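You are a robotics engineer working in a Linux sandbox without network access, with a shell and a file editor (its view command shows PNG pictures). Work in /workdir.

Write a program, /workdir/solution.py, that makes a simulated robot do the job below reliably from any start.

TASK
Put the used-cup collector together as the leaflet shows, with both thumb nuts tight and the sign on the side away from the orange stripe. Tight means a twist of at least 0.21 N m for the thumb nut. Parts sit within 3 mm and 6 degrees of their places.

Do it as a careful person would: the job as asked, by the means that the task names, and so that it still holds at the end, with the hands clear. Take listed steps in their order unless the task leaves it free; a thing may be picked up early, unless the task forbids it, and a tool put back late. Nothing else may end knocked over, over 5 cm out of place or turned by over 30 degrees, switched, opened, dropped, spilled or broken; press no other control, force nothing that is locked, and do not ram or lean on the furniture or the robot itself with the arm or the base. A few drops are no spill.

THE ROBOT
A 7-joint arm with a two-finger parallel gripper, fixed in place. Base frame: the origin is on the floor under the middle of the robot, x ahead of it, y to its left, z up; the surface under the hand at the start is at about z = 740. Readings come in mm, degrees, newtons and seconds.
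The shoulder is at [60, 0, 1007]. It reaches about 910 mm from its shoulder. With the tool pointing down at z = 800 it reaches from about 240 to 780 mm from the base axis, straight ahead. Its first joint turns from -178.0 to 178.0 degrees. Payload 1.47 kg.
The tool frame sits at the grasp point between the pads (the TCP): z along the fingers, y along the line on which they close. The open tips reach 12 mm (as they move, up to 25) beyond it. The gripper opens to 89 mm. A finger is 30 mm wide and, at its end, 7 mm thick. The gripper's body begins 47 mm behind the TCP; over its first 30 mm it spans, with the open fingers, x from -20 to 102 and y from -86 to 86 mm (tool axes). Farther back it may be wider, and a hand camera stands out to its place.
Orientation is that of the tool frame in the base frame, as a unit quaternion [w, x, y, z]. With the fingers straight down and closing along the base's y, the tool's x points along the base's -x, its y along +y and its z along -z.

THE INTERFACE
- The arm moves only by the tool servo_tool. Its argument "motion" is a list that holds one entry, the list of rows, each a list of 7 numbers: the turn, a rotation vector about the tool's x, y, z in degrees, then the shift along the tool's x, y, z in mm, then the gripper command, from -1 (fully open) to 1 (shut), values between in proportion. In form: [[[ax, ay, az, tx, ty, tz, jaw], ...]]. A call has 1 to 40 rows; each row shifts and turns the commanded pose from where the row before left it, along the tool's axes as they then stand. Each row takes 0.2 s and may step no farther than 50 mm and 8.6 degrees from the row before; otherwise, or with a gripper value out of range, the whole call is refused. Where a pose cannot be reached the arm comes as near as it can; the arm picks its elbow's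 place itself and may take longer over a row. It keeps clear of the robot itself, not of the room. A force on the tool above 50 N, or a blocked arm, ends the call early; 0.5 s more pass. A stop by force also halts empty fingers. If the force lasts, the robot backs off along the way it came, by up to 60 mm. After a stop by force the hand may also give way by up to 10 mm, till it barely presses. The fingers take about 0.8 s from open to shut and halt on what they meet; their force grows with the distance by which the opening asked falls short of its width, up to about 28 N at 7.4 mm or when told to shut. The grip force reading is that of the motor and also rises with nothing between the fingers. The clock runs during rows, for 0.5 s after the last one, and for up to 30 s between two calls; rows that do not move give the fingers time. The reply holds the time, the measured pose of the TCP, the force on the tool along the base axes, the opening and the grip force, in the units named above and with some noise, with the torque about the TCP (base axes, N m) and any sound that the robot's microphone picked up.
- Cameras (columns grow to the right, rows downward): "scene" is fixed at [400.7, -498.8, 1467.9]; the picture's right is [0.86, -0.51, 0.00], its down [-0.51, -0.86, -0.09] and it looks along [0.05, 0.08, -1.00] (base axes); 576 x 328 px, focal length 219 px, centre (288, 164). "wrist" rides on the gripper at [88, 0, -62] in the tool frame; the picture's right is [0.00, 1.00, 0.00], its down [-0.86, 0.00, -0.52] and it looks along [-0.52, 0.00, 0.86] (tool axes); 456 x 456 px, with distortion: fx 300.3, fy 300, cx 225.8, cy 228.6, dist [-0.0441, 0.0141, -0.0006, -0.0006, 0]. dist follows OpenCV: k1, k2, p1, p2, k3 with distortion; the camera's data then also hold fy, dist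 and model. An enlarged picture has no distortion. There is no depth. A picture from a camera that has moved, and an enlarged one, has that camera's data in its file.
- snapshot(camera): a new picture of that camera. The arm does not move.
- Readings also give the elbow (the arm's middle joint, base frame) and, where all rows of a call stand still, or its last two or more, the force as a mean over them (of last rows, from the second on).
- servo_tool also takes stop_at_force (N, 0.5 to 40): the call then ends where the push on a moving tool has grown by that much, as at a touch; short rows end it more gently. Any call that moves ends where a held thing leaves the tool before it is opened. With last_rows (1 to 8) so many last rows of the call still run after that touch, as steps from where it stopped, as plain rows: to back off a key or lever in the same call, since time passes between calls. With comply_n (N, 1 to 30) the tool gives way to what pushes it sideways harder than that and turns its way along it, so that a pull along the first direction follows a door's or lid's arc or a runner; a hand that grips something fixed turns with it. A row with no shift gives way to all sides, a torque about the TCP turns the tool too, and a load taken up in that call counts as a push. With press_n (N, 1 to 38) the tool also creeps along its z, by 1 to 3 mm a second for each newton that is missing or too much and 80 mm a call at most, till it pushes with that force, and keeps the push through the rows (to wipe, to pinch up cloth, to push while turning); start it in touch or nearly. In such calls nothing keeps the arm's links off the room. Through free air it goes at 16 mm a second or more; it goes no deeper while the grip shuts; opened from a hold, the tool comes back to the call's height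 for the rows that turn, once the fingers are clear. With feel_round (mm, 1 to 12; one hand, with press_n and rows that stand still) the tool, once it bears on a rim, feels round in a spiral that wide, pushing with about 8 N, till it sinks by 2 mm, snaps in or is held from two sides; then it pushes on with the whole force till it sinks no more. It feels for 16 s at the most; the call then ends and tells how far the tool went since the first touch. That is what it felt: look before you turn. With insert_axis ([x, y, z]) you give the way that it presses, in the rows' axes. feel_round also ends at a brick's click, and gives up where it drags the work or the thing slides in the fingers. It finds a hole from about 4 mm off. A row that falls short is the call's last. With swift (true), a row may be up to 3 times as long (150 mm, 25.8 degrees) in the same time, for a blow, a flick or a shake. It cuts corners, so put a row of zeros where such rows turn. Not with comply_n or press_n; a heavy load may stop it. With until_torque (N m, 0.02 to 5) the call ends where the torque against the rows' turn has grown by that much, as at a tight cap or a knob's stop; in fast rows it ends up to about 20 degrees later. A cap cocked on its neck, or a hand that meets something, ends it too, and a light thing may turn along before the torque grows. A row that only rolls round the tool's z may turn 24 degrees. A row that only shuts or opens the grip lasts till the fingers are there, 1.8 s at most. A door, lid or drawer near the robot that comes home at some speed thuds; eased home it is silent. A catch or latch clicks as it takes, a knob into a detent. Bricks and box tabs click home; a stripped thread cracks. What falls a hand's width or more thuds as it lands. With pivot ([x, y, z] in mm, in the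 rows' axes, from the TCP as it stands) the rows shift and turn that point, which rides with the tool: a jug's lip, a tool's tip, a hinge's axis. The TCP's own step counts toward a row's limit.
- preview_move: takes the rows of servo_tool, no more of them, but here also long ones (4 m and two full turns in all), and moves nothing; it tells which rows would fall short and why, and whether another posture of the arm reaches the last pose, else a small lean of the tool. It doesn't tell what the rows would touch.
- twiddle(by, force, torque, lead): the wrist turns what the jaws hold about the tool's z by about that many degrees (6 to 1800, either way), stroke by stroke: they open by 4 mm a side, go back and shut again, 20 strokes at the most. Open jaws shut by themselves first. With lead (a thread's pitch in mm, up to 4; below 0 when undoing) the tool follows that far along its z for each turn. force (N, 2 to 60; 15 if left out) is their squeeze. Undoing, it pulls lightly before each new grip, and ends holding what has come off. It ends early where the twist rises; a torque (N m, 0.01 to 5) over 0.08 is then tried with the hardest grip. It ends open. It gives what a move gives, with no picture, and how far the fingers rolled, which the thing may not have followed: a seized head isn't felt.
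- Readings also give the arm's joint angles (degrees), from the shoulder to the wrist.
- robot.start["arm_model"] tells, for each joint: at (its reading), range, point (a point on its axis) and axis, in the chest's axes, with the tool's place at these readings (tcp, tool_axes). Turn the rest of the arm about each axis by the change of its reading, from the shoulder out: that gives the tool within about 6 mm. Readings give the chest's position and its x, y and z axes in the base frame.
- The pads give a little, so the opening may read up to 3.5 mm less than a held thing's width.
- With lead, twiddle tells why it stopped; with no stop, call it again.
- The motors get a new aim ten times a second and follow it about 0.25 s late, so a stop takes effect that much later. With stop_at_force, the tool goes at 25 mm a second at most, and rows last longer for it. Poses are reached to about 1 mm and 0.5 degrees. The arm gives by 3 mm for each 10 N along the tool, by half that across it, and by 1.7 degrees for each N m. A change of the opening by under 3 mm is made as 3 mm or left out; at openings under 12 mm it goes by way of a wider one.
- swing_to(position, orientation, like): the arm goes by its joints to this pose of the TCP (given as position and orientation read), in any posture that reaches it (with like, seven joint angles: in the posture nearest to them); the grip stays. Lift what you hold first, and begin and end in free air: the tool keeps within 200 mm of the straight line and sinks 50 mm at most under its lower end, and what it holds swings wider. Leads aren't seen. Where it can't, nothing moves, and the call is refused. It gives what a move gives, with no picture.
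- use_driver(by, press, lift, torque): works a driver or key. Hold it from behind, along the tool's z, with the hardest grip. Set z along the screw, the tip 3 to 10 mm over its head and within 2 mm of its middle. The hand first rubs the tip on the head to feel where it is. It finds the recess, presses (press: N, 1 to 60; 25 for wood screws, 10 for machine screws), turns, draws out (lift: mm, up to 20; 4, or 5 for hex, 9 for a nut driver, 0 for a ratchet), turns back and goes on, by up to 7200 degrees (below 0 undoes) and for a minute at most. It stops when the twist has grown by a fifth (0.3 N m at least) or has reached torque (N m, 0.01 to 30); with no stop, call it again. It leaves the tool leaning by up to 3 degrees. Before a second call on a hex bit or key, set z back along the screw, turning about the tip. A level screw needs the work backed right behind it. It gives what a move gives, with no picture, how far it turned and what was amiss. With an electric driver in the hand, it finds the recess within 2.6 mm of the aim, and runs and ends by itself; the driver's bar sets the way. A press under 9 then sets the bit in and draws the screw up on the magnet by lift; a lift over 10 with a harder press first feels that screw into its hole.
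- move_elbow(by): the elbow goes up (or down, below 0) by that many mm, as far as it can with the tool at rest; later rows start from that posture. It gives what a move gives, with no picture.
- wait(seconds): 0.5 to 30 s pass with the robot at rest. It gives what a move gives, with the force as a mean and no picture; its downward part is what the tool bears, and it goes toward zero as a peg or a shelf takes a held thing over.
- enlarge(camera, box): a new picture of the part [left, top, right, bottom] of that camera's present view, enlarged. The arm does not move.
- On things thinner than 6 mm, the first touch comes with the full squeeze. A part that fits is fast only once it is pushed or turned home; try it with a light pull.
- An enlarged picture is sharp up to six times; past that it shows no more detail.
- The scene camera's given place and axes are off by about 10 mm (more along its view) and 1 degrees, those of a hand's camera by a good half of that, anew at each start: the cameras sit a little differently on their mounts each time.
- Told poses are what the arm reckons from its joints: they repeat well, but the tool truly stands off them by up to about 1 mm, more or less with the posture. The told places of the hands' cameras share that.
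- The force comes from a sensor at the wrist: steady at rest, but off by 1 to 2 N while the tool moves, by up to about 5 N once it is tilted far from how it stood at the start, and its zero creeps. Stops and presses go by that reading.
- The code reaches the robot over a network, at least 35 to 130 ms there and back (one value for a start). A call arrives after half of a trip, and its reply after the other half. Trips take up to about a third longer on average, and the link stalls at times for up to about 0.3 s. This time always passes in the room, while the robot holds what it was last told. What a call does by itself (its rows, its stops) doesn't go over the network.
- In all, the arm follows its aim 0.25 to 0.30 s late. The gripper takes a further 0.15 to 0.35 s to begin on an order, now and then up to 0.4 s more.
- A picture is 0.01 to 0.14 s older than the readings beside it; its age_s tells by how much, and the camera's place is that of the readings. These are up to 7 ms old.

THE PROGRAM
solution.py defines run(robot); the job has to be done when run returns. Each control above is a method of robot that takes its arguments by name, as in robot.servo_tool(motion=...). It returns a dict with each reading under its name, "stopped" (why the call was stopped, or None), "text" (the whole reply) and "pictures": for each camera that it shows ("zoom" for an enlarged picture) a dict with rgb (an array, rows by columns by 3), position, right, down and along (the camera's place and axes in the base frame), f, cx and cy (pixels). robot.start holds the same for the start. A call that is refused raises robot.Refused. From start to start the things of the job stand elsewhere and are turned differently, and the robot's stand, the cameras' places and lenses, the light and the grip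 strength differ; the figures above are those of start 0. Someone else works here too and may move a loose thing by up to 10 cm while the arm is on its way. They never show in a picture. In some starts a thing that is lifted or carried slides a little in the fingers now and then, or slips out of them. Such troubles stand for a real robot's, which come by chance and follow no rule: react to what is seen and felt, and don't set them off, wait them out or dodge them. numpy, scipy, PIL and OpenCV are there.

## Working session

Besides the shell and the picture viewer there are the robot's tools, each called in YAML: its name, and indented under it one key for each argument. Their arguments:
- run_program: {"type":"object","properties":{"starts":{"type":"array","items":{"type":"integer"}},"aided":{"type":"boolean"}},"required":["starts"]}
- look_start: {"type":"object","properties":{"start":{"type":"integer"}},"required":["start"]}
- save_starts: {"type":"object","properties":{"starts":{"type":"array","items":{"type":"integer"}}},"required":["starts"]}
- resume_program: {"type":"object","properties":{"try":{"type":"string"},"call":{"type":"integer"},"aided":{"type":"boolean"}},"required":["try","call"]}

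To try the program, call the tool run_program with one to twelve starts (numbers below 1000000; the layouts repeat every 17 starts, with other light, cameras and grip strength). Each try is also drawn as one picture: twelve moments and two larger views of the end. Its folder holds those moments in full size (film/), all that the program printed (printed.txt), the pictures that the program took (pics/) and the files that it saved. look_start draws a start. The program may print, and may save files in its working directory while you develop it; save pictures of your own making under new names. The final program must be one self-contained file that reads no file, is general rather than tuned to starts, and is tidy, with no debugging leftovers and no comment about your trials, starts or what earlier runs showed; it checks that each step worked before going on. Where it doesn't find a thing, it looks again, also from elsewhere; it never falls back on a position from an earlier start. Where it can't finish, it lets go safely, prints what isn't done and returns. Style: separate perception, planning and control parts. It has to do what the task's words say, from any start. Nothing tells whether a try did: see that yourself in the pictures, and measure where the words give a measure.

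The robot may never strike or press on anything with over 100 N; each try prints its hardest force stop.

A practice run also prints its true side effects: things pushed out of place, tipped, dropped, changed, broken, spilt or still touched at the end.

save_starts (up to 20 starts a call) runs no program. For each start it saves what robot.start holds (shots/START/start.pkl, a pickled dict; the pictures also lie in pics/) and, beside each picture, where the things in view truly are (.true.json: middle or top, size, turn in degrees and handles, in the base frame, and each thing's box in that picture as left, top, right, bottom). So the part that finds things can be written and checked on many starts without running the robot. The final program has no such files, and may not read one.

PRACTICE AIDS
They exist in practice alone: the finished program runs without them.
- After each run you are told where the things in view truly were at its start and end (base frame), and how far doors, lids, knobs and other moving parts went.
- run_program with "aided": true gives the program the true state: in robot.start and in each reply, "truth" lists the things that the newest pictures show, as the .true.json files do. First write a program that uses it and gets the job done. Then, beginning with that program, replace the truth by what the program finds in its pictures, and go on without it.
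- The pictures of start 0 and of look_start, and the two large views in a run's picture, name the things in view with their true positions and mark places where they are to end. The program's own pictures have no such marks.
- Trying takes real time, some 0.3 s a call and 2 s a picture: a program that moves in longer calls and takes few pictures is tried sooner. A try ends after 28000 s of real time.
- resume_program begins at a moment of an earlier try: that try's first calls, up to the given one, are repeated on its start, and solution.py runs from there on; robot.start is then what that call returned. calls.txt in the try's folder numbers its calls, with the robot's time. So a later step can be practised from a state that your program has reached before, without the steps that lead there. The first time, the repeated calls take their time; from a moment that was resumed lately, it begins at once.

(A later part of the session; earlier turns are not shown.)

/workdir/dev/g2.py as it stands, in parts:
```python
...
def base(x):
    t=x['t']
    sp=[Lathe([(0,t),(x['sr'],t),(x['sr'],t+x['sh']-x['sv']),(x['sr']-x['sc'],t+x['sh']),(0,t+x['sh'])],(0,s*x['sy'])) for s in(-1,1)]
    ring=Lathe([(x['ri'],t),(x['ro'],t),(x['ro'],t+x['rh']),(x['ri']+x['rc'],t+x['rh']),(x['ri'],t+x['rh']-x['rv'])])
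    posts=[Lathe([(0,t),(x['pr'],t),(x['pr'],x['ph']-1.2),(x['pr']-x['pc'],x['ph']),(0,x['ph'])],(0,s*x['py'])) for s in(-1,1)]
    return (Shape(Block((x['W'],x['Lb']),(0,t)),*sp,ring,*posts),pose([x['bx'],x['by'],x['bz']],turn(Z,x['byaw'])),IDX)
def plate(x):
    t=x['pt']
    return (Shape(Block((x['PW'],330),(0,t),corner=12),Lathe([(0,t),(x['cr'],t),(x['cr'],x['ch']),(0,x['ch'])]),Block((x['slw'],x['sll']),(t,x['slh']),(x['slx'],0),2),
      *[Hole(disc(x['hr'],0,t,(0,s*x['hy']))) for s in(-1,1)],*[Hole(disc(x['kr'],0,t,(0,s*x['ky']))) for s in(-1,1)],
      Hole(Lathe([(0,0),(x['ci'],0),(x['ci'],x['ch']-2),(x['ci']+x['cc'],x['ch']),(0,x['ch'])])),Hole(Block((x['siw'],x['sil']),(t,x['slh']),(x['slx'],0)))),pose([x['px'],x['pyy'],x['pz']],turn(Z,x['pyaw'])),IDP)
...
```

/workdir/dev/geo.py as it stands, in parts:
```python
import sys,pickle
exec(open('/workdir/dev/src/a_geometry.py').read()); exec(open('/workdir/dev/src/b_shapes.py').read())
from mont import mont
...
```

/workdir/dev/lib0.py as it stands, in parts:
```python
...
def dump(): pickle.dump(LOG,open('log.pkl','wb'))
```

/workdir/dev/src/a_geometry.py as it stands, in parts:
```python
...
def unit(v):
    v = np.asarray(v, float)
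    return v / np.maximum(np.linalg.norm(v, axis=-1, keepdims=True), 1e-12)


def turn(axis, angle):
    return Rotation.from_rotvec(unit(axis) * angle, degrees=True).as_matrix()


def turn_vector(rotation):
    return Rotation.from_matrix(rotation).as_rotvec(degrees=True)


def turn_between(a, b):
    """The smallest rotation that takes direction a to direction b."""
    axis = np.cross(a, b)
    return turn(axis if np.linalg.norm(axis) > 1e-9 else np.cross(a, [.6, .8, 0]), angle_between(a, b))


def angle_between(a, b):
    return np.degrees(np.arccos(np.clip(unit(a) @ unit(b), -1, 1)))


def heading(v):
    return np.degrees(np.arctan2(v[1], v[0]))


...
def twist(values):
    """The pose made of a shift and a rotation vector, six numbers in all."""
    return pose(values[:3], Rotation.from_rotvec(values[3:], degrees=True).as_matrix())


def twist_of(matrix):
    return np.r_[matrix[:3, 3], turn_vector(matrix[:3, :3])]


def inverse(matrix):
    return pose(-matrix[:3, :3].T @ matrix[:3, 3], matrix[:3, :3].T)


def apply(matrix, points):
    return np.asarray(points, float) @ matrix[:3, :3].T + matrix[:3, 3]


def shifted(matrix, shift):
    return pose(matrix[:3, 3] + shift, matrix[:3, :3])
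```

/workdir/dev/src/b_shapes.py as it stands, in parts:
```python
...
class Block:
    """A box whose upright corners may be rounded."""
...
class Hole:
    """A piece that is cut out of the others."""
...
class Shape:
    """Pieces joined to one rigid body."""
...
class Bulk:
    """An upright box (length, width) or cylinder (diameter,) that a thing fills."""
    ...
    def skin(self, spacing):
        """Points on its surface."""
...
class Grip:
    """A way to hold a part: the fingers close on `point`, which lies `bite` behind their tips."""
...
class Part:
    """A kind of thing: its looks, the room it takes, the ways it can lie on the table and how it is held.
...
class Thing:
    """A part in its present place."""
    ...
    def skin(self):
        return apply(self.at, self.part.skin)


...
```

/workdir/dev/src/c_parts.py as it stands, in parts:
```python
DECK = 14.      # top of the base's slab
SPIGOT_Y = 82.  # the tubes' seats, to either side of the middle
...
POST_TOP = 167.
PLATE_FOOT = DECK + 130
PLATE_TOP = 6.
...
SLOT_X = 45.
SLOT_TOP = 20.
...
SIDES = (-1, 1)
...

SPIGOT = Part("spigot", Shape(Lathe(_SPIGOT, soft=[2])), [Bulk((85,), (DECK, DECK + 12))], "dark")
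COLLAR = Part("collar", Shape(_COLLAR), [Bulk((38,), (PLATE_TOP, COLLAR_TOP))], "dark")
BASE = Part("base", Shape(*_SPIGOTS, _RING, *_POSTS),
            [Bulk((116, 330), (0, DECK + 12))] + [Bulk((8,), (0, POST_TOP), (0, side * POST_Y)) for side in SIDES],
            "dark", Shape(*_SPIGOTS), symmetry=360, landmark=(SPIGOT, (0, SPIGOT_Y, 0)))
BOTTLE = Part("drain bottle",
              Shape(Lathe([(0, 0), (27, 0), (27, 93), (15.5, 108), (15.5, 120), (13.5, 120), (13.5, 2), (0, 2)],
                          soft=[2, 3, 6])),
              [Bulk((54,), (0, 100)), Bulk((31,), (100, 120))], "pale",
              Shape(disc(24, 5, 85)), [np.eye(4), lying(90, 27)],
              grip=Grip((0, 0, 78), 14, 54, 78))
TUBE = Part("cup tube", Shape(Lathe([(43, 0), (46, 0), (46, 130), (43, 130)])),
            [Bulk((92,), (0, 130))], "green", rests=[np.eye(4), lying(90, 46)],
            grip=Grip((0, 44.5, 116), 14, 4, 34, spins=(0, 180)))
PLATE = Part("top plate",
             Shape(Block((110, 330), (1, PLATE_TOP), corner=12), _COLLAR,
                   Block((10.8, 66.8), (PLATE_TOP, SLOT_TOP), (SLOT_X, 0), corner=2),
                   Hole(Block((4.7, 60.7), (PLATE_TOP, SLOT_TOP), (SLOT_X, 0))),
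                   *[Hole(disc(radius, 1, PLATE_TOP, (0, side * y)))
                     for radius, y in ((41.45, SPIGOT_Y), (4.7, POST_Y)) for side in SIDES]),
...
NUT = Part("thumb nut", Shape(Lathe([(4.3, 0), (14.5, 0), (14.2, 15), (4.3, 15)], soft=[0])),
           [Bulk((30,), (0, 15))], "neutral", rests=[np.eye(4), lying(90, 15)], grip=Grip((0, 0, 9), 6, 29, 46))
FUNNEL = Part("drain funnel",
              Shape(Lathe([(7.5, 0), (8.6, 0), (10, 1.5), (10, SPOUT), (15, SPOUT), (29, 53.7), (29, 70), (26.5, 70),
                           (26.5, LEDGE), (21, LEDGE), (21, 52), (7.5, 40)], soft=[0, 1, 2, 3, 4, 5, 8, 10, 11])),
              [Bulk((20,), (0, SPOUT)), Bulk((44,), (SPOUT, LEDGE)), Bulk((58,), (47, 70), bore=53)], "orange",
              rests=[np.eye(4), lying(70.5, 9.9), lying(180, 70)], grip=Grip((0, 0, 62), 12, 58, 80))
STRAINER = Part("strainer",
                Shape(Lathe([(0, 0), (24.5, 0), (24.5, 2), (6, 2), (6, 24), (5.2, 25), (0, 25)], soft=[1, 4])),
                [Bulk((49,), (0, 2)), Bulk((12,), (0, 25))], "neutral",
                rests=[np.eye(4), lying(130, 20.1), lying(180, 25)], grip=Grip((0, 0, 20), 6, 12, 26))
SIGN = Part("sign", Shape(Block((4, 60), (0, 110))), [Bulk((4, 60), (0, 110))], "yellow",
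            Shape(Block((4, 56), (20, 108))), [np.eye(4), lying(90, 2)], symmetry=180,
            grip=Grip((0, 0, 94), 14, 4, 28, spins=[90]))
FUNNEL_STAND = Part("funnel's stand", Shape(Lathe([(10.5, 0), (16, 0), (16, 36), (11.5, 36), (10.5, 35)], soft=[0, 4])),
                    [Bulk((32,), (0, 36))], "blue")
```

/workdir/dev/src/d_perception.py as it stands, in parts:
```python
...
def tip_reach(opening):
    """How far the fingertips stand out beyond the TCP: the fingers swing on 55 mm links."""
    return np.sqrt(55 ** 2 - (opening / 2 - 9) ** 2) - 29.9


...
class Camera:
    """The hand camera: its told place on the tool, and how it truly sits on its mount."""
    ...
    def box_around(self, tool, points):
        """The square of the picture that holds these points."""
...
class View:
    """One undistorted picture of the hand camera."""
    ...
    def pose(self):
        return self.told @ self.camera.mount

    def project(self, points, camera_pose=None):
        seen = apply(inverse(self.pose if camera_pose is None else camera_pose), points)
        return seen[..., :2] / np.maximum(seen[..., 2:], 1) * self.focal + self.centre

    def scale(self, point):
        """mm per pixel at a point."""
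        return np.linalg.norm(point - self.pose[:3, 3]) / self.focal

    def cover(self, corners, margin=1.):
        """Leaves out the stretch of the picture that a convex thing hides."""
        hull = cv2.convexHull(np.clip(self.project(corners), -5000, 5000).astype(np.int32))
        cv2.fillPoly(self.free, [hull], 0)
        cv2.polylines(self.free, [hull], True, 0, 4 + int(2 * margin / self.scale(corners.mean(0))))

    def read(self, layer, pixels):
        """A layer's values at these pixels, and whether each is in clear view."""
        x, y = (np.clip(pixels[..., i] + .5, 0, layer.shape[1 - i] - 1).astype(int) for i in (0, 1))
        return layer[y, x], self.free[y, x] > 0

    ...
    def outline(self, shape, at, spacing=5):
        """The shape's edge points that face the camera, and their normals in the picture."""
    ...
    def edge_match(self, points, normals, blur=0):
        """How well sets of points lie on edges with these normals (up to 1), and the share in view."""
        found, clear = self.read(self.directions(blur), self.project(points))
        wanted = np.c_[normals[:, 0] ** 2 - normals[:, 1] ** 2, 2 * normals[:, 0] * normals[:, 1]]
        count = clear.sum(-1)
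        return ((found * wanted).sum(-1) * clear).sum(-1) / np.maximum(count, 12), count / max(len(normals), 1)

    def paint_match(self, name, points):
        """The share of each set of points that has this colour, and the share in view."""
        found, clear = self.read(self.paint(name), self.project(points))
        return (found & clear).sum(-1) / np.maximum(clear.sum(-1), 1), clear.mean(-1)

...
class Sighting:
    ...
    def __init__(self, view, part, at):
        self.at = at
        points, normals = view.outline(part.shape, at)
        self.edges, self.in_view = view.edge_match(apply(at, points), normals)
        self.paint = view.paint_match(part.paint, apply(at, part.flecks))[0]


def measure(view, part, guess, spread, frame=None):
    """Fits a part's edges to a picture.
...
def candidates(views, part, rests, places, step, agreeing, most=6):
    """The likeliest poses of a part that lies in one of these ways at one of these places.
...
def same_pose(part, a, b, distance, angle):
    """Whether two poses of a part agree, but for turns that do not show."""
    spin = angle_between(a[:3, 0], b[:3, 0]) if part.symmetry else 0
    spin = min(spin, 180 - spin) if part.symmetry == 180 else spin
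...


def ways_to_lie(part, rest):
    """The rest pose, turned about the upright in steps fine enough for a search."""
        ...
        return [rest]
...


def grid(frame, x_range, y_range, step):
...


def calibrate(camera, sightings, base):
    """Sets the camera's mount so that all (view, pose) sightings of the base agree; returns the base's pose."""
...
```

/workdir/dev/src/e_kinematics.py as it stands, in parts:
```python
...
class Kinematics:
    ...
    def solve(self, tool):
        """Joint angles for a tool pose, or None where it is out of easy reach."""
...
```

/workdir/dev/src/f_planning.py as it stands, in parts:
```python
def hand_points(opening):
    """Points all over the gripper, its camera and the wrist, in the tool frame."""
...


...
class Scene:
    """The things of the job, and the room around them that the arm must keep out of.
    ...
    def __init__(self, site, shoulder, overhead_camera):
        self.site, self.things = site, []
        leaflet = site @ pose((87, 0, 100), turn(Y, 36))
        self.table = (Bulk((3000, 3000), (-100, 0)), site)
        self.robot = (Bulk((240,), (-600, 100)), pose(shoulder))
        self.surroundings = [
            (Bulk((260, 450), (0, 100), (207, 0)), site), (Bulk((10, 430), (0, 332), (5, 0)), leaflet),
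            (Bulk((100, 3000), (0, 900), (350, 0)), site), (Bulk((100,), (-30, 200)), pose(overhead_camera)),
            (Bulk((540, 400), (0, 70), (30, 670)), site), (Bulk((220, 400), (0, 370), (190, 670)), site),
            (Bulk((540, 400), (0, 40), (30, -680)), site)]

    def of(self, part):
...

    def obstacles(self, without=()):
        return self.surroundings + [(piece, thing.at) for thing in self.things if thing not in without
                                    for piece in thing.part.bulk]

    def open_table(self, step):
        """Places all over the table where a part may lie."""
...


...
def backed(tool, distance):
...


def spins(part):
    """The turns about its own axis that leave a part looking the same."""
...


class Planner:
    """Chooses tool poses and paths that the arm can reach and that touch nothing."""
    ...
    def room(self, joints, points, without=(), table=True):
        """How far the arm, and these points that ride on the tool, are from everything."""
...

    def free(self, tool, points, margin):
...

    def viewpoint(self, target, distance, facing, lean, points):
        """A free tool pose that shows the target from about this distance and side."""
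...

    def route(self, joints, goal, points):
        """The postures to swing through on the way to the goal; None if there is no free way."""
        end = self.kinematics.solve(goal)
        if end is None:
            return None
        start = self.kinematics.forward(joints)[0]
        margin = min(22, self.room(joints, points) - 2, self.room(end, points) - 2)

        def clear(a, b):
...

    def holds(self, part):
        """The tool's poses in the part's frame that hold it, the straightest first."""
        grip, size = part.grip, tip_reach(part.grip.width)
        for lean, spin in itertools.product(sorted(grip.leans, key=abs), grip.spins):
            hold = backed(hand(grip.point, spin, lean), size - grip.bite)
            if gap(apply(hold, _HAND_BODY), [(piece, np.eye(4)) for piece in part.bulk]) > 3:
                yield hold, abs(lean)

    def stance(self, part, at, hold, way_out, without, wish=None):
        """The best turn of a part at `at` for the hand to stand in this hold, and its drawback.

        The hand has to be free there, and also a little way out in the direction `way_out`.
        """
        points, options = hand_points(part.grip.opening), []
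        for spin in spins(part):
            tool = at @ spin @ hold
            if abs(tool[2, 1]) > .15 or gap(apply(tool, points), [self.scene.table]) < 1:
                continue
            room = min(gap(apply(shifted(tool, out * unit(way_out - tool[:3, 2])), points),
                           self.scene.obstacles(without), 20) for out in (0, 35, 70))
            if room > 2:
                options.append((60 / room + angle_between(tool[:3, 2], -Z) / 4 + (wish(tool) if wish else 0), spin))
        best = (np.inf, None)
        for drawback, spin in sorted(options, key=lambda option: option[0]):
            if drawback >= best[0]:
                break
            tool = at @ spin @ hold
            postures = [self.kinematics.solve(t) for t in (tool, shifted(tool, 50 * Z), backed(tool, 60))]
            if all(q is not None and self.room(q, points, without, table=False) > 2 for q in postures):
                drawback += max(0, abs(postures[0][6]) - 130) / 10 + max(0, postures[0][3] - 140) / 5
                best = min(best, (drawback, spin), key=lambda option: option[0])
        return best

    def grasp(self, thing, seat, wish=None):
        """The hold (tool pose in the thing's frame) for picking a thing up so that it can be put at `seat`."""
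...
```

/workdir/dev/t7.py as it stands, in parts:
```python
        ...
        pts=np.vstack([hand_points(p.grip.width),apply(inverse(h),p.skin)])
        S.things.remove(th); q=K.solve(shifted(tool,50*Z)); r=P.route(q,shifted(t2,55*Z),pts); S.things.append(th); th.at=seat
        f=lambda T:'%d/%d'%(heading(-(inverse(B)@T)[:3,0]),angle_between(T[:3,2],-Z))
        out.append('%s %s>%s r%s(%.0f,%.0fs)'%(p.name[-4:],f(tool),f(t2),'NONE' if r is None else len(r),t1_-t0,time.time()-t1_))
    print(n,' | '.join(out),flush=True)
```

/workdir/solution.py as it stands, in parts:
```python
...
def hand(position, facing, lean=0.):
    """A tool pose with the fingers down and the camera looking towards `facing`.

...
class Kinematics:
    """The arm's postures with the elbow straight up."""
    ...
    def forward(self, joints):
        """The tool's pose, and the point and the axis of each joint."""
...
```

```bash
cd /workdir/dev; python - <<'E'
p='src/c_parts.py'; s=open(p).read()
s=s.replace('''grip=Grip((0, 0, 62), 12, 58, 80)''','''grip=Grip((0, 0, 62), 9, 58, 74)''')
s=s.replace('''grip=Grip((0, 0, 78), 14, 54, 78)''','''grip=Grip((0, 0, 78), 14, 54, 74)''')
open(p,'w').write(s)
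p='src/f_planning.py'; s=open(p).read()
s=s.replace('''(tool, shifted(tool, 50 * Z), backed(tool, 60))''','''(tool, shifted(tool, 40 * Z), backed(tool, 40))''')
s=s.replace('''for out in (0, 35, 70))''','''for out in (0, 25, 50))''')
open(p,'w').write(s)
p='t7.py'; s=open(p).read()
s=s.replace("shifted(tool,50*Z)","shifted(tool,40*Z)").replace("shifted(t2,55*Z)","shifted(t2,40*Z)")
s=s.replace("S.things.append(th); th.at=seat\n","S.things.append(th); th.at=seat\n        if r is None: qe=K.solve(shifted(t2,40*Z)); S.things.remove(th); print('   fail',p.name,q,qe,P.room(q,pts),P.room(qe,pts)); S.things.append(th)\n")
open(p,'w').write(s)
E
python t7.py 6 7 8 9 11 14 15 | grep -v axis | tr '|' '\n' | grep -E "NONE|^[0-9]|fail|nnel" | cut -c1-200
```

```text
6 ttle 53/0>60/0 r3(1,0s) 
 nnel 78/9>60/9 r3(1,0s) 
   fail thumb nut [-50.24  -1.     0.   149.96  19.05  27.17 104.1 ] [ 26.56   3.9    0.   109.86  -0.61  76.23  -3.22] 23.989527297697464 39.550153374115204
7 ttle 32/0>105/0 r3(1,0s) 
  nut 9/9>-149/9 rNONE(1,0s) 
 nnel -91/0>59/0 r3(1,0s) 
   fail drain bottle [-78.7   44.76   0.    68.69  -0.    66.55  83.27] [-56.2    7.41   0.   123.15  -0.    49.44 -71.22] 24.447706852277577 27.999595765180857
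8 ttle 62/0>-120/0 rNONE(1,0s) 
 nnel 93/0>-165/0 r3(1,0s) 
9 ttle 32/0>59/0 r3(1,0s) 
 nnel 45/9>-45/9 r3(2,0s) 
   fail thumb nut [-95.5   15.75   0.   128.18  14.44  29.78 122.33] [ -28.42   -2.05    0.    119.86  -10.4    57.81 -113.21] 22.672867715328664 39.52984047408541
11 ttle 131/0>135/0 r3(1,0s) 
  nut -5/9>-45/9 rNONE(0,0s) 
 nnel 163/0>59/0 r3(1,0s) 
14 ttle 108/0>45/0 r3(1,0s) 
 nnel 135/9>75/9 r2(2,0s) 
   fail thumb nut [ -89.01   26.23    0.    111.77  -13.02   36.22 -119.89] [-70.32  22.18   0.    87.85 -10.58  68.49 -96.57] 21.459277689559322 24.266232359678273
   fail drain funnel [-77.51  60.43   0.    44.42  -9.85  71.84  72.28] [-64.66  12.76   0.    98.52  10.62  69.86 -98.45] 24.941617206207287 4.0034987224770475
15 ttle -175/0>59/0 r5(1,0s) 
  nut -93/9>-105/9 rNONE(1,0s) 
 nnel 78/9>-105/9 rNONE(2,1s) 
```

```bash
cd /workdir/dev; python - <<'E'
p='src/f_planning.py'; s=open(p).read()
a=s.index('    def route('); b=s.index('    def holds(')
s=s[:a]+'''    def exits(self, tool, joints, points):
        """(distance, tool pose, posture, room) for the places that a free straight move leads to."""
        found = [(0, tool, joints, self.room(joints, points))]
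        inward = unit((self.kinematics.shoulder - tool[:3, 3]) * [1, 1, 0])
        for way in Z, unit(Z + .5 * inward), unit(Z - .5 * inward), -tool[:3, 2]:
            for distance in range(20, 321, 20):
                moved = shifted(tool, distance * way)
                posture = self.kinematics.solve(moved)
                room = -np.inf if posture is None else self.room(posture, points)
                if room < min(found[0][3] - 1, 6):
                    break
                if distance % 40 == 0 and not any(np.allclose(moved, other[1], atol=5) for other in found):
                    found.append((distance + 20 * (way is not Z), moved, posture, room))
        return found

    def route(self, start, joints, goal, points):
        """A free way: the pose to go straight to, and the postures to swing through from there.

        The last of them leads straight to the goal. None if there is no such way.
        """
        end = self.kinematics.solve(goal)
        if end is None:
            return None

        def clear(a, b):
            between = np.linspace(a, b, int(np.abs(b - a) @ [12, 12, 6, 9, 6, 6, 3] / 25) + 3)[1:-1]
            order = np.argsort([format(i + 1, "012b")[::-1] for i in range(len(between))])
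            return all(self.room(posture, points) > margin for posture in between[order])

        outs, ins = self.exits(start, joints, points), self.exits(goal, end, points)
        detours = [self.kinematics.solve(pose(apply(self.scene.site, (x, y, z)), tool[:3, :3]))
                   for z in (220, 300, 150) for x in (-150, -230) for y in (0, -200, 200) for tool in (start, goal)]
        for margin in 25, 10:
            pairs = sorted(((a, b) for a in outs for b in ins if min(a[3], b[3]) > margin),
                           key=lambda pair: pair[0][0] + pair[1][0])
            for a, b in pairs:
                if clear(a[2], b[2]):
                    return a[1], [b[2]]
            for via in (posture for posture in detours if posture is not None):
                a = next((a for a in outs if a[3] > margin and clear(a[2], via)), None)
                b = a and next((b for b in ins if b[3] > margin and clear(via, b[2])), None)
                if b and self.room(via, points) > margin:
                    return a[1], [via, b[2]]
        return None

'''+s[b:]
open(p,'w').write(s)
p='t7.py'; s=open(p).read()
s=s.replace("r=P.route(q,shifted(t2,40*Z),pts)","r=P.route(shifted(tool,40*Z),q,shifted(t2,40*Z),pts)").replace("else len(r)","else '%d@%d'%(len(r[1]),r[0][2,3]-740)")
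open(p,'w').write(s)
E
(python t7.py 0 1 2 3 4 5 6 7 8 > o1.txt & python t7.py 9 10 11 12 13 14 15 16 > o2.txt; wait); cat o1.txt o2.txt | grep -v axis | sed 's/ [-0-9]*\/0>[-0-9]*\/0//g' | cut -c1-230
```

```text
0 ttle r1@233(1,1s) | tube r1@202(2,1s) | tube r1@206(1,1s) | late r1@203(0,1s) |  nut r1@107(1,0s) |  nut r1@187(1,0s) | nnel 115/9>-135/80 r1@122(1,1s) | iner r1@159(2,0s) | sign r1@264(0,1s)
1 ttle r1@269(1,0s) | tube r1@286(1,0s) | tube r1@246(1,0s) | late r1@163(0,1s) |  nut r1@67(1,0s) |  nut r1@210(0,1s) | nnel r1@184(1,1s) | iner r1@222(2,1s) | sign r1@184(0,1s)
2 ttle r1@304(1,1s) | tube r1@246(1,1s) | tube 69/19>45/19 r1@206(6,1s) | late r1@154(0,1s) |  nut r1@67(1,0s) |  nut r1@227(1,0s) | nnel -159/39>135/39 r1@218(3,1s) | iner r1@186(2,0s) | sign r1@264(0,0s)
3 ttle r1@269(1,1s) | tube r1@246(2,0s) | tube r1@166(1,0s) | late r1@154(0,1s) |  nut r1@107(1,0s) |  nut r1@227(1,0s) | nnel r1@154(1,0s) | iner r1@199(2,0s) | sign r1@184(0,1s)
4 ttle r1@269(1,1s) | tube r1@202(1,0s) | tube r1@166(1,0s) | late r1@190(0,1s) |  nut r1@107(1,0s) |  nut r1@187(1,1s) | nnel 6/29>-45/29 r1@251(4,1s) | iner r1@150(2,0s) | sign r1@224(0,1s)
5 ttle r1@197(1,0s) | tube r1@238(3,1s) | tube r1@166(1,1s) | late r1@154(0,1s) |  nut r1@147(0,0s) |  nut r1@187(1,1s) | nnel -123/40>165/29 r1@159(1,0s) | iner 88/9>150/9 r2@158(2,1s) | sign r1@144(0,1s)
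6 ttle r1@304(1,1s) | tube r1@246(1,1s) | tube r1@246(1,0s) | late r1@154(0,1s) |  nut r1@147(1,0s) |  nut r1@227(1,0s) | nnel 78/9>60/9 r1@257(2,0s) | iner r1@150(3,0s) | sign r1@144(0,0s)
7 ttle r1@304(1,1s) | tube r1@286(1,1s) | tube r1@166(1,0s) | late r1@163(0,0s) |  nut r1@103(1,0s) |  nut 9/9>-149/9 r1@210(1,1s) | nnel r1@194(1,1s) | iner r1@159(3,1s) | sign r1@144(0,1s)
8 ttle r2@161(1,1s) | tube r1@206(2,0s) | tube r1@202(1,0s) | late r1@154(0,1s) |  nut r1@147(1,0s) |  nut r1@187(1,1s) | nnel r1@274(1,1s) | iner r1@159(2,0s) | sign r1@264(0,1s)
9 ttle r1@206(1,1s) | tube r1@166(1,1s) | tube r1@166(2,0s) | late r1@203(0,0s) |  nut r1@107(1,0s) |  nut r1@187(1,0s) | nnel 45/9>-45/9 r1@257(2,1s) | iner r1@199(2,0s) | sign r1@184(0,1s)
10 ttle r1@161(1,1s) | tube r1@246(1,1s) | tube r1@166(2,0s) | late r1@154(0,1s) |  nut r1@107(1,0s) |  nut r1@210(0,1s) | nnel 17/29>165/29 r2@148(3,1s) | iner r1@186(2,0s) | sign r1@264(0,1s)
11 ttle r1@269(1,1s) | tube r1@246(1,1s) | tube r1@166(1,0s) | late r1@154(0,1s) |  nut r1@139(1,0s) |  nut -5/9>-45/9 r1@227(1,0s) | nnel r1@274(1,1s) | iner r1@199(2,0s) | sign r1@144(0,1s)
12 ttle r1@206(1,0s) | tube r1@286(1,1s) | tube r1@166(1,1s) | late 179/4>180/4 r1@123(0,1s) |  nut r1@147(1,0s) |  nut r1@246(1,1s) | nnel 97/10>14/59 r1@190(2,1s) | iner r1@199(3,0s) | sign r1@144(0,1s)
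13 ttle r1@286(1,1s) | tube r1@246(1,1s) | tube r1@206(1,0s) | late r1@154(0,1s) |  nut r1@107(1,0s) |  nut r1@227(1,0s) | nnel 137/19>135/19 r1@220(4,1s) | iner r1@239(2,0s) | sign r1@304(0,0s)
14 ttle r2@197(1,1s) | tube r1@202(1,0s) | tube r1@273(2,0s) | late r1@154(0,1s) |  nut r1@139(1,0s) |  nut r1@210(0,1s) | nnel 135/9>75/9 r2@114(3,1s) | iner r1@186(3,0s) | sign r2@180(0,1s)
15 ttle r1@304(1,1s) | tube r1@286(1,0s) | tube r1@246(1,0s) | late r1@203(0,1s) |  nut -93/9>-105/9 r1@139(1,0s) |  nut r1@227(1,1s) | nnel 78/9>-105/9 r2@154(3,1s) | iner r1@329(1,1s) | sign r1@359(0,1s)
16 ttle r1@233(1,1s) | tube r1@286(1,1s) | tube r1@246(1,1s) | late r1@154(0,1s) |  nut r1@67(1,0s) |  nut r1@187(1,0s) | nnel r1@194(1,0s) | iner -177/9>-60/9 r1@158(3,0s) | sign r1@264(0,0s)
```

```bash
cd /workdir/dev; cat > src/g_control.py <<'E'
# ============================================================================
# Control
# ============================================================================

class Trouble(Exception):
    """Something did not go as planned; the step is tried again."""


class Arm:
    """Moves the tool and the fingers, and keeps the latest readings."""
    WIDEST = 88.9

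    def __init__(self, robot):
        self.robot, self.jaw = robot, -1.
        self._read(robot.start)
        self.aim = self.tool  # the commanded pose, from which the rows of servo_tool count

    def _read(self, reply):
        w, x, y, z = reply["orientation"]
        self.tool = pose(reply["position"], Rotation.from_quat([x, y, z, w]).as_matrix())
        self.joints, self.opening = np.array(reply["joint angles"]), reply["grip_width"]
        self.force, self.torque = np.array(reply["force"]), np.array(reply["ft_torque"])
        self.stopped, self.text = reply.get("stopped"), reply.get("text")

    def _servo(self, rows, **options):
        self._read(self.robot.servo_tool(motion=[[[*map(float, row), self.jaw] for row in rows]], **options))

    def picture(self, box):
        return self.robot.enlarge(camera="wrist", box=box)["pictures"]["zoom"]

    def rest(self, seconds=.5):
        self._read(self.robot.wait(seconds=seconds))

    def move(self, goal, step=25., **options):
        """Goes straight to the goal; False if it was stopped on the way."""
        start = self.aim
        shift, rotation = goal[:3, 3] - start[:3, 3], turn_vector(start[:3, :3].T @ goal[:3, :3])
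        count = int(min(np.ceil(max(np.linalg.norm(shift) / step, np.linalg.norm(rotation) / 6, 1)), 40))

        def along(share):
            return shifted(start @ twist(np.r_[0, 0, 0, share * rotation]), share * shift)

        rows = [twist_of(inverse(along(i / count)) @ along((i + 1) / count)) for i in range(count)]
        self._servo([np.roll(row, 3) for row in rows], **options)
        self.aim = goal
        if self.stopped:
            self.aim = along(np.clip((self.tool - start)[:3, 3] @ shift / max(shift @ shift, 1e-9), 0, 1))
        return not self.stopped

    def feel(self, goal, force=5):
        """Goes slowly to the goal; False if it touched something first."""
        return self.move(goal, 4, stop_at_force=force)

    def swing(self, tool, joints):
        x, y, z, w = Rotation.from_matrix(tool[:3, :3]).as_quat().tolist()
        try:
            self._read(self.robot.swing_to(position=tool[:3, 3].tolist(), orientation=[w, x, y, z],
                                           like=joints.tolist()))
        except self.robot.Refused as refusal:
            raise Trouble(f"the arm cannot swing there ({refusal})")
        self.aim = self.tool if self.stopped else tool
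        if self.stopped:
            raise Trouble(f"the arm was stopped on its way ({self.stopped})")

    def set_fingers(self, opening):
        self.jaw = float(np.clip(1 - 2 * opening / self.WIDEST, -1, 1))
        self._servo(np.zeros((2, 6)))

    def search_hole(self, direction, radius, force):
        """Presses the held part along `direction` and lets it feel round for the way in."""
        self._servo(np.zeros((2, 6)), press_n=force, feel_round=radius,
                    insert_axis=(self.aim[:3, :3].T @ direction).tolist())
        self.aim = self.tool

    def twiddle(self, by, **options):
        self._read(self.robot.twiddle(by=by, **options))
        self.aim, self.jaw = self.tool, float(np.clip(1 - 2 * self.opening / self.WIDEST, -1, 1))
E
cat >> src/d_perception.py <<'E'
def slack(shift, rise, tilt, spin):
    """How far a pose may be off: level and upright, in mm, then in tilt and in spin."""
    return np.array([shift, shift, rise, tilt, tilt, spin], float)


def find(views, part, places, step, taken, count=1, agreeing=2):
    """The poses of up to `count` parts of a kind that lie on the table, apart from the things `taken`."""
    found = []
    for rest in part.rests:
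        for guess in candidates(views, part, ways_to_lie(part, rest), places, step, agreeing, 2 + 2 * count):
            showing = [view for view in views if view.paint_match(part.paint, apply(guess, part.flecks))[1] > .75]
            showing.sort(key=lambda view: -view.paint_match(part.paint, apply(guess, part.flecks))[0]
                         / view.scale(guess[:3, 3]))
            spread = slack(5, 4, 3, 3) if part is PLATE else slack(5, 1.5, 1.5, 6)
            sightings = sorted((measure(view, part, guess, spread) for view in showing[:agreeing + 1]),
                               key=lambda sighting: -sighting.merit)[:agreeing]
            if len(sightings) == agreeing and same_pose(part, sightings[0].at, sightings[-1].at, 10, 15):
                found.append((np.mean([sighting.merit for sighting in sightings]), sightings[0].at))
        chosen = []
        for merit, at in sorted(found, key=lambda item: -item[0]):
            others = list(taken) + [Thing(part, other) for _, other in chosen]
            if merit > .48 and len(chosen) < count and not any(overlap(Thing(part, at), other) for other in others):
                chosen.append((merit, at))
        if len(chosen) == count and chosen[-1][0] > .68:
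            break
    return [at for _, at in chosen]


def overlap(a, b):
    """Whether one thing would stand inside the other."""
    if {a.part, b.part} == {FUNNEL, FUNNEL_STAND}:
        return False
    return any(piece.distance(apply(inverse(outer.at), inner.middle)) < 0
               for inner, outer in ((a, b), (b, a)) for piece in outer.part.bulk)


def slot_side(views, at):
    """The plate's pose, turned by half a turn if the pictures show its slot on the other side."""
    def match(plate):
        matches = []
        for view in views:
            points, normals = view.outline(SLOT, plate, 3)
            matches.append(max(np.prod(view.edge_match(apply(shifted(plate, plate[:3, 0] * dx), points), normals))
                               for dx in np.arange(-2, 2.1, .5)) if len(points) else 0)
        return np.sum(matches)

    return max(at, at @ pose(rotation=turn(Z, 180)), key=match)


def stripe_share(view, base):
    """How much of the stripe's place on the base's -x face is orange, and the share of it in view."""
    rows = np.array([[(-58, y, z) for y in range(-40, 41, 4)] for z in range(2, 13)])
    orange, in_view = view.paint_match("orange", apply(base, rows))
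    return orange.max(), in_view.mean()


E
python - <<'E'
p='/workdir/dev/src/d_perception.py'; s=open(p).read()
s=s.replace('''        self.paint = view.paint_match(part.paint, apply(at, part.flecks))[0]
''','''        paint = view.paint_match(part.paint, apply(at, part.flecks))[0]
        self.merit = self.edges * min(1, .5 + paint) * min(1, self.in_view / .3)
''')
open(p,'w').write(s)
p='/workdir/dev/src/c_parts.py'; s=open(p).read()
s=s.replace('''SPIGOT = Part("spigot"''','''SLOT = Shape(Block((10.8, 66.8), (PLATE_TOP, SLOT_TOP), (SLOT_X, 0), corner=2),
             Hole(Block((4.7, 60.7), (PLATE_TOP, SLOT_TOP), (SLOT_X, 0))))
SPIGOT = Part("spigot"''')
s=s.replace('''_COLLAR,
                   Block((10.8, 66.8), (PLATE_TOP, SLOT_TOP), (SLOT_X, 0), corner=2),
                   Hole(Block((4.7, 60.7), (PLATE_TOP, SLOT_TOP), (SLOT_X, 0))),
''','''_COLLAR, *SLOT.pieces,
''')
s=s.replace('''[Bulk((32,), (0, 36))], "blue")''','''[Bulk((32,), (0, 36), bore=22)], "blue")''')
open(p,'w').write(s)
E
cat > src/h_job.py <<'E'
# ============================================================================
# The job
# ============================================================================

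class Assembly:
    """Builds the collector step by step."""
    TRIES = 5

    def __init__(self, robot):
        self.start, self.arm, self.kinematics = robot.start, Arm(robot), Kinematics(robot.start)
        self.camera = Camera(robot.start["pictures"]["wrist"], self.kinematics.tool)
        self.scene = self.planner = self.base = self.plate = None
        self.held = self.hold = None  # the thing in the fingers, and its pose in the tool frame

    # ---- moving and looking ----

    def riding(self):
        """Points on everything that moves with the tool."""
        points = hand_points(self.arm.opening)
        return np.vstack([points, apply(self.hold, self.held.part.skin)]) if self.held else points

    def travel(self, goal):
        route = self.planner.route(self.arm.aim, self.arm.joints, goal, self.riding())
        if route is None:
            raise Trouble("there is no free way for the arm")
        if not np.allclose(route[0], self.arm.aim):
            self.move(route[0])
        for joints in route[1]:
            self.arm.swing(self.kinematics.forward(joints)[0], joints)
        self.move(goal)

    def move(self, goal, step=25.):
        if not self.arm.move(goal, step):
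            raise Trouble(f"the arm was stopped on its way ({self.arm.stopped})")

    def look(self, points=None):
        """A picture of these points, or of all that the hand camera sees."""
        self.arm.rest()
        whole = [0, 0, self.camera.width, self.camera.width]
        box = whole if points is None else self.camera.box_around(self.arm.tool, points)
        return View(self.camera, self.arm.picture(box), self.arm.opening)

    def look_from(self, target, distance, facing, lean, points=None):
        """Goes where the camera sees the target from that side (of the site), and takes a picture."""
        tool = self.planner.viewpoint(target, distance, heading(self.scene.site[:3, 0]) + facing, lean, self.riding())
        if tool is None:
            raise Trouble("there is no free place to look from")
        self.travel(tool)
        return self.look(points)

    # ---- finding things ----

    def find_base(self):
        """Sweeps the table with the camera till the base is seen; sets up the scene around it."""
        foot = self.kinematics.shoulder * [1, 1, 0]
        self.move(shifted(self.arm.aim, max(TABLE + 370 - self.arm.aim[2, 3], 0) * Z))
        first = heading(self.arm.tool[:3, 3] - foot)
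        for radius, aside in itertools.product((430, 520), (0, -25, 25, -50, 50, -80, 80)):
            bearing = first + aside
            tool = hand(foot + turn(Z, bearing) @ [radius, 0, TABLE + 370], bearing + 180, 31)
            self.arm.swing(tool, self.kinematics.solve(tool))
            view = self.look()
            places = grid(pose([*view.pose[:2, 3], TABLE]), (-340, 340), (-340, 340), 8)
            for guess in candidates([view], BASE, ways_to_lie(BASE, np.eye(4)), places, 8, 1, 2):
                sighting = measure(view, BASE, guess, slack(8, 4, .7, 3))
                if sighting.edges > .6 and sighting.in_view > .4:
                    site = self.levelled(sighting.at)
                    if site[:3, 0] @ (site[:3, 3] - foot) < 0:
                        site = site @ HALF_TURN
                    self.scene = Scene(site, self.kinematics.shoulder, self.start["pictures"]["scene"]["position"])
                    self.planner = Planner(self.kinematics, self.scene, self.camera)
                    self.base = Thing(BASE, site)
                    self.scene.things.append(self.base)
                    return view
        raise Trouble("the base is nowhere to be seen")

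    @staticmethod
    def levelled(at):
        return pose([*at[:2, 3], TABLE], turn(Z, heading(at[:3, 0])))

    def survey(self, views):
        """Looks over the table, sets the camera right by the base, and finds all parts."""
        site = self.scene.site
        self.scene.unseen = [(Bulk((560, 900), (0, 140), (10, 0)), site)]
        for x, y, distance, facing, lean in ((-20, 290, 420, 180, 31), (-20, 30, 380, 270, 0), (-20, 0, 380, 180, 31),
                                             (-20, -280, 400, 180, 31), (-30, -260, 420, 270, 5),
                                             (0, -30, 380, 90, 0), (-40, 260, 420, 90, 5)):
            views.append(self.look_from(apply(site, (x, y, 20)), distance, facing, lean))
        for spread in slack(9, 5, .7, 2), slack(3, 3, .7, 1):
            sightings = [(view, measure(view, BASE, self.base.at, spread)) for view in views]
            good = [(view, sighting.at) for view, sighting in sightings if sighting.edges > .5 and sighting.in_view > .7]
            if len(good) < 3:
                raise Trouble("the base does not show well enough to set the camera by it")
            self.base.at, residual = calibrate(self.camera, good, self.levelled(self.base.at))
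        note("calibration", len(good), residual, twist_of(self.camera.mount), twist_of(self.base.at))
        for part, count in ((PLATE, 1), (TUBE, 2), (BOTTLE, 1), (FUNNEL, 1), (SIGN, 1), (FUNNEL_STAND, 1),
                            (STRAINER, 1), (NUT, 2)):
            for at in find(views, part, self.scene.open_table(6), 6, self.scene.things, count):
                self.scene.things.append(Thing(part, slot_side(views, at) if part is PLATE else at))
        self.scene.unseen = []

    def find_stripe(self):
        """Turns the base's frame so that its x points away from the orange stripe."""
        for facing in 50, -50, 25:
            front = apply(self.base.at, [(-58, y, z) for y in (-70, 70) for z in (-10, 30)])
            view = self.look_from(front.mean(0), 330, facing, -20, front)
            orange, in_view = stripe_share(view, self.base.at)
            note("stripe", orange, in_view, view=view)
            if orange > .5 and in_view > .5:
                return
        self.base.at = self.base.at @ HALF_TURN

    def look_for(self, part):
        """Searches the whole table for a loose part that is not known."""
        views = []
        for side in ((180, 31), (270, 10), (90, 10)):
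            for y in -280, 0, 280:
                views.append(self.look_from(apply(self.scene.site, (-30, y, 20)), 400, *side))
            for at in find(views, part, self.scene.open_table(6), 6, self.scene.things) if len(views) > 3 else ():
                self.scene.things.append(Thing(part, slot_side(views, at) if part is PLATE else at))
                return self.scene.things[-1]
        raise Trouble(f"the {part.name} is nowhere to be seen")

    def locate(self, thing):
        """Measures a loose thing from above, and follows it if it has been moved."""
        part = thing.part
        distance = 230 + .45 * part.size
        views = [self.look_from(thing.middle, distance, 180, 31)]
        sighting = measure(views[0], part, thing.at, slack(4, 3, 3, 3) if part is PLATE else slack(4, 1.5, 2, 5))
        note("locate", sighting, part, view=views[0])
        if sighting.merit > .55:
            thing.at = sighting.at
        else:
            views.append(self.look_from(thing.middle, distance + 60, 270, 10))
            others = [other for other in self.scene.things if other is not thing]
            places = self.scene.open_table(5)
            found = find(views, part, places[np.linalg.norm((places - thing.middle)[:, :2], axis=1) < 160], 5, others)
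            if not found:
                self.scene.things.remove(thing)
                raise Trouble(f"the {part.name} is not where it was")
            thing.at = found[0]
        if part is PLATE:
            thing.at = slot_side(views, thing.at)

    # ---- picking up ----

    def pick(self, thing, seat, wish):
        """Takes the thing so that it can be put at the seat, and lifts it."""
        arm, part, grip = self.arm, thing.part, thing.part.grip
        self.locate(thing)
        hold = self.planner.grasp(thing, seat, wish)
        if hold is None:
            raise Trouble(f"there is no way to take the {part.name}")
        arm.set_fingers(grip.opening)
        self.travel(self.planner.way_out(thing.at @ hold, 70, self.riding()))
        view = self.look(thing.skin)
        sighting = measure(view, part, thing.at, slack(2.5, 1.5, 1, 1.5))
        note("before grasp", sighting, part, view=view)
        if sighting.merit < .45:
            raise Trouble(f"the {part.name} is not where it was")
        thing.at = sighting.at
        tool = thing.at @ hold
        self.move(backed(tool, 45))
        if not arm.feel(tool, 4):
            self.move(backed(tool, 70))
            raise Trouble(f"the fingers met something on the way to the {part.name}")
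        arm.set_fingers(0)
        note("grip", arm.opening, arm.force)
        if not grip.width - 4.5 < arm.opening < grip.width + 4:
            arm.set_fingers(grip.opening)
            self.move(backed(tool, 70))
            raise Trouble(f"the fingers missed the {part.name}")
        self.scene.things.remove(thing)
        self.held, self.hold = thing, inverse(hold)
        self.move(shifted(tool, 15 * Z), 5)
        self.move(shifted(tool, 40 * Z), 10)
        self.check_hold()

    def check_hold(self):
        """Measures how the held thing sits in the fingers now; returns the picture."""
        part = self.held.part
        view = self.look()
        frame = view.tool @ pose((0, 0, tip_reach(self.arm.opening) - part.grip.bite))
        sighting = measure(view, part, view.tool @ self.hold, np.array([2, .7, 2, 1, 3, 1]), frame)
        note("in hand", sighting, part, twist_of(inverse(frame) @ sighting.at @ inverse(view.tool @ self.hold) @ frame),
             self.arm.opening, self.arm.force, view=view)
        if sighting.merit < .4:
            raise Trouble(f"the {part.name} is not in the fingers")
        self.hold = inverse(view.tool) @ sighting.at
        return view

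    # ---- putting in place ----

    def carrying_to(self, at):
        """The tool pose that brings the held thing to `at`, with as little turning as its shape allows."""
        now = self.arm.aim @ self.hold
        if self.held.part.symmetry:
            at = min((at @ spin for spin in spins(self.held.part)), key=lambda p: angle_between(p[:3, 0], now[:3, 0]))
        else:
            at = pose(at[:3, 3], turn_between(now[:3, 2], at[:3, 2]) @ now[:3, :3])
        return at @ inverse(self.hold)

    def measure_carrier(self, carrier, view):
        for piece in self.held.part.bulk if self.held else ():
            view.cover(apply(view.tool @ self.hold, piece.skin(50)))
        sighting = measure(view, carrier.part, carrier.at, slack(1.2, .5, .1, .2))
        note("carrier", sighting, carrier.part, twist_of(inverse(carrier.at) @ sighting.at), view=view)
        return sighting

    def insert(self, carrier, seat, depth, wish):
        """Brings the held thing over its seat and lowers it in; it engages `depth` above the seat."""
        arm, part = self.arm, self.held.part
        hold = inverse(self.hold)
        spin = self.planner.stance(part, carrier.at @ seat, hold, Z, [], wish)[1]
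        if spin is None:
            raise Trouble(f"the {part.name} cannot be put in as it is held")
        self.travel(shifted(carrier.at @ seat @ spin @ hold, (depth + 14) * Z))
        for _ in range(3):
            view = self.check_hold()
            sighting = self.measure_carrier(carrier, view)
            target = (sighting.at if sighting.edges > .5 and sighting.in_view > .15 else carrier.at) @ seat
            self.move(self.carrying_to(shifted(target, (depth + 4) * Z)), 5)
            goal = self.carrying_to(shifted(target, -3 * Z))
            arm.feel(goal, 5)
            note("lowered", twist_of(inverse(target) @ arm.tool @ self.hold), arm.stopped, arm.force, arm.torque)
            if (arm.tool @ self.hold - target)[2, 3] > 2:
                arm.search_hole(-Z, 4, 8)
                note("searched", twist_of(inverse(target) @ arm.tool @ self.hold), arm.text)
            if (arm.tool @ self.hold - target)[2, 3] < 2:
                return target
            self.move(shifted(arm.aim, (depth + 14 - (arm.tool @ self.hold - target)[2, 3]) * Z), 10)
        raise Trouble(f"the {part.name} does not go in")

    def let_go(self):
        thing = self.held
        thing.at = self.arm.tool @ self.hold
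        self.arm.set_fingers(thing.part.grip.opening)
        self.held = self.hold = None
        self.scene.things.append(thing)
        return thing

    def fit(self, part, carrier, seat, depth, wish=None):
        loose = [thing for thing in self.scene.of(part) if thing.seat is None]
        thing = min(loose, key=lambda t: np.linalg.norm(t.middle - (carrier.at @ seat)[:3, 3])) if loose \
            else self.look_for(part)
        self.pick(thing, carrier.at @ seat, wish)
        target = self.insert(carrier, seat, depth, wish)
        self.let_go()
        self.move(self.planner.way_out(self.arm.aim, 70, self.riding()), 10)
        view = self.look(thing.skin)
        sighting = measure(view, part, target, slack(1.5, 1.5, 1.5, 1.5))
        note("fitted", sighting, part, twist_of(inverse(target) @ sighting.at), view=view)
        thing.at, thing.seat = (sighting.at if part is PLATE else target), seat
        return thing


def run(robot):
    job = Assembly(robot)
    note.job = job
    job.survey([job.find_base()])
    note("things", [(t.part.name, twist_of(inverse(job.base.at) @ t.at).round(1).tolist()) for t in job.scene.things])
    job.find_stripe()
    job.fit(BOTTLE, job.base, pose((0, 0, DECK)), 8)
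    for side in SIDES:
        job.fit(TUBE, job.base, pose((0, side * SPIGOT_Y, DECK)), 12)
    job.fit(PLATE, job.base, pose((0, 0, PLATE_FOOT)), POST_TOP - PLATE_FOOT)
E
python - <<'E'
p='/workdir/dev/src/f_planning.py'; s=open(p).read()
s=s.replace('''        self.site, self.things = site, []
''','''        self.site, self.things = site, []
        self.unseen = []  # room that is kept clear till it has been looked at
''')
s=s.replace('''        return self.surroundings + [(piece, thing.at) for thing in self.things if thing not in without
                                    for piece in thing.part.bulk]''','''        return self.surroundings + self.unseen + [(piece, thing.at) for thing in self.things if thing not in without
                                                  for piece in thing.part.bulk]''')
s=s.replace('''    def exits(self''','''    def way_out(self, tool, distance, points):
        """The farthest reachable pose, up to this distance behind the tool, that is not cramped."""
        for back in range(distance, 40, -10):
            if self.free(backed(tool, back), points, 2):
                return backed(tool, back)
        return backed(tool, 40)

    def exits(self''')
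open(p,'w').write(s)
p='/workdir/dev/src/a_geometry.py'; s=open(p).read()
s=s.rstrip('\n')+'''


HALF_TURN = pose(rotation=turn(Z, 180))


'''
open(p,'w').write(s)
p='/workdir/dev/src/c_parts.py'; s=open(p).read()
s='TABLE = 740.\n'+s
open(p,'w').write(s)
p='/workdir/dev/src/d_perception.py'; s=open(p).read()
s=s.replace("at @ pose(rotation=turn(Z, 180))","at @ HALF_TURN")
open(p,'w').write(s)
E
cat > dbg.py <<'E'


# ---- development only ----
import pickle, time, traceback
np.set_printoptions(suppress=True, precision=2, linewidth=250)
_LOG = []
def _overlay(view, items):
    im = (255 * (np.clip(view.rgb[..., ::-1], 0, 255) / 255.) ** .6).astype(np.uint8).copy()
    im[view.free == 0] = im[view.free == 0] * .8 + np.array([0, 0, 25])
    for k, (part, at) in enumerate(items):
        P, n = view.outline(part.shape, at, 7)
        for p in view.project(apply(at, P)):
            cv2.circle(im, tuple(np.round(p * 16).astype(int).tolist()), 12, [(0, 255, 0), (255, 0, 255)][k % 2], -1, cv2.LINE_AA, 4)
    return im
def note(tag, *a, view=None):
    out, items = [], []
    for i, x in enumerate(a):
        if isinstance(x, Sighting):
            items.append((a[i + 1], x.at))
            b = note.job.base.at if note.job.base else np.eye(4)
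            l = inverse(b) @ x.at
            out.append('m%.2f e%.2f v%.2f at%s tilt%.1f' % (x.merit, x.edges, x.in_view, l[:3, 3].round(1), angle_between(l[:3, 2], Z)))
        elif isinstance(x, Part): out.insert(0, x.name)
        elif isinstance(x, float): out.append('%.2f' % x)
        else: out.append(str(x))
    k = len(_LOG)
    print(f'{k} {tag}:', *out, flush=True)
    _LOG.append(dict(tag=tag, items=[(p.name, at) for p, at in items], pic=getattr(view, 'raw', None), opening=note.job.arm.opening,
                     mount=note.job.camera.mount, hold=note.job.hold, aim=note.job.arm.aim, tool=note.job.arm.tool))
    if view is not None:
        im = _overlay(view, items); cv2.putText(im, f'{k} {tag}', (3, 14), 0, .55, (0, 255, 255), 1); cv2.imwrite('n%03d.png' % k, im)
_view_init = View.__init__
def _vi(self, camera, picture, opening):
    _view_init(self, camera, picture, opening); self.raw = picture
View.__init__ = _vi
_run = run
def run(robot):
    t0 = time.time()
    try: _run(robot)
    except Exception: traceback.print_exc()
    print('real %.0f s, cpu %.0f s' % (time.time() - t0, time.process_time()))
    j = note.job
    pickle.dump(dict(log=_LOG, camera=j.camera.__dict__, start={k: v for k, v in j.start.items()}, site=j.scene and j.scene.site,
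                     things=[(t.part.name, t.at, t.seat) for t in (j.scene.things if j.scene else [])]), open('log.pkl', 'wb'))
E
cat > build.sh <<'E'
#!/bin/bash
cd /workdir/dev; cat src/*.py $@ dbg.py > ../solution.py; python -m py_compile ../solution.py && wc -l ../solution.py
E
chmod +x build.sh; ./build.sh
```

```text
1301 ../solution.py
```

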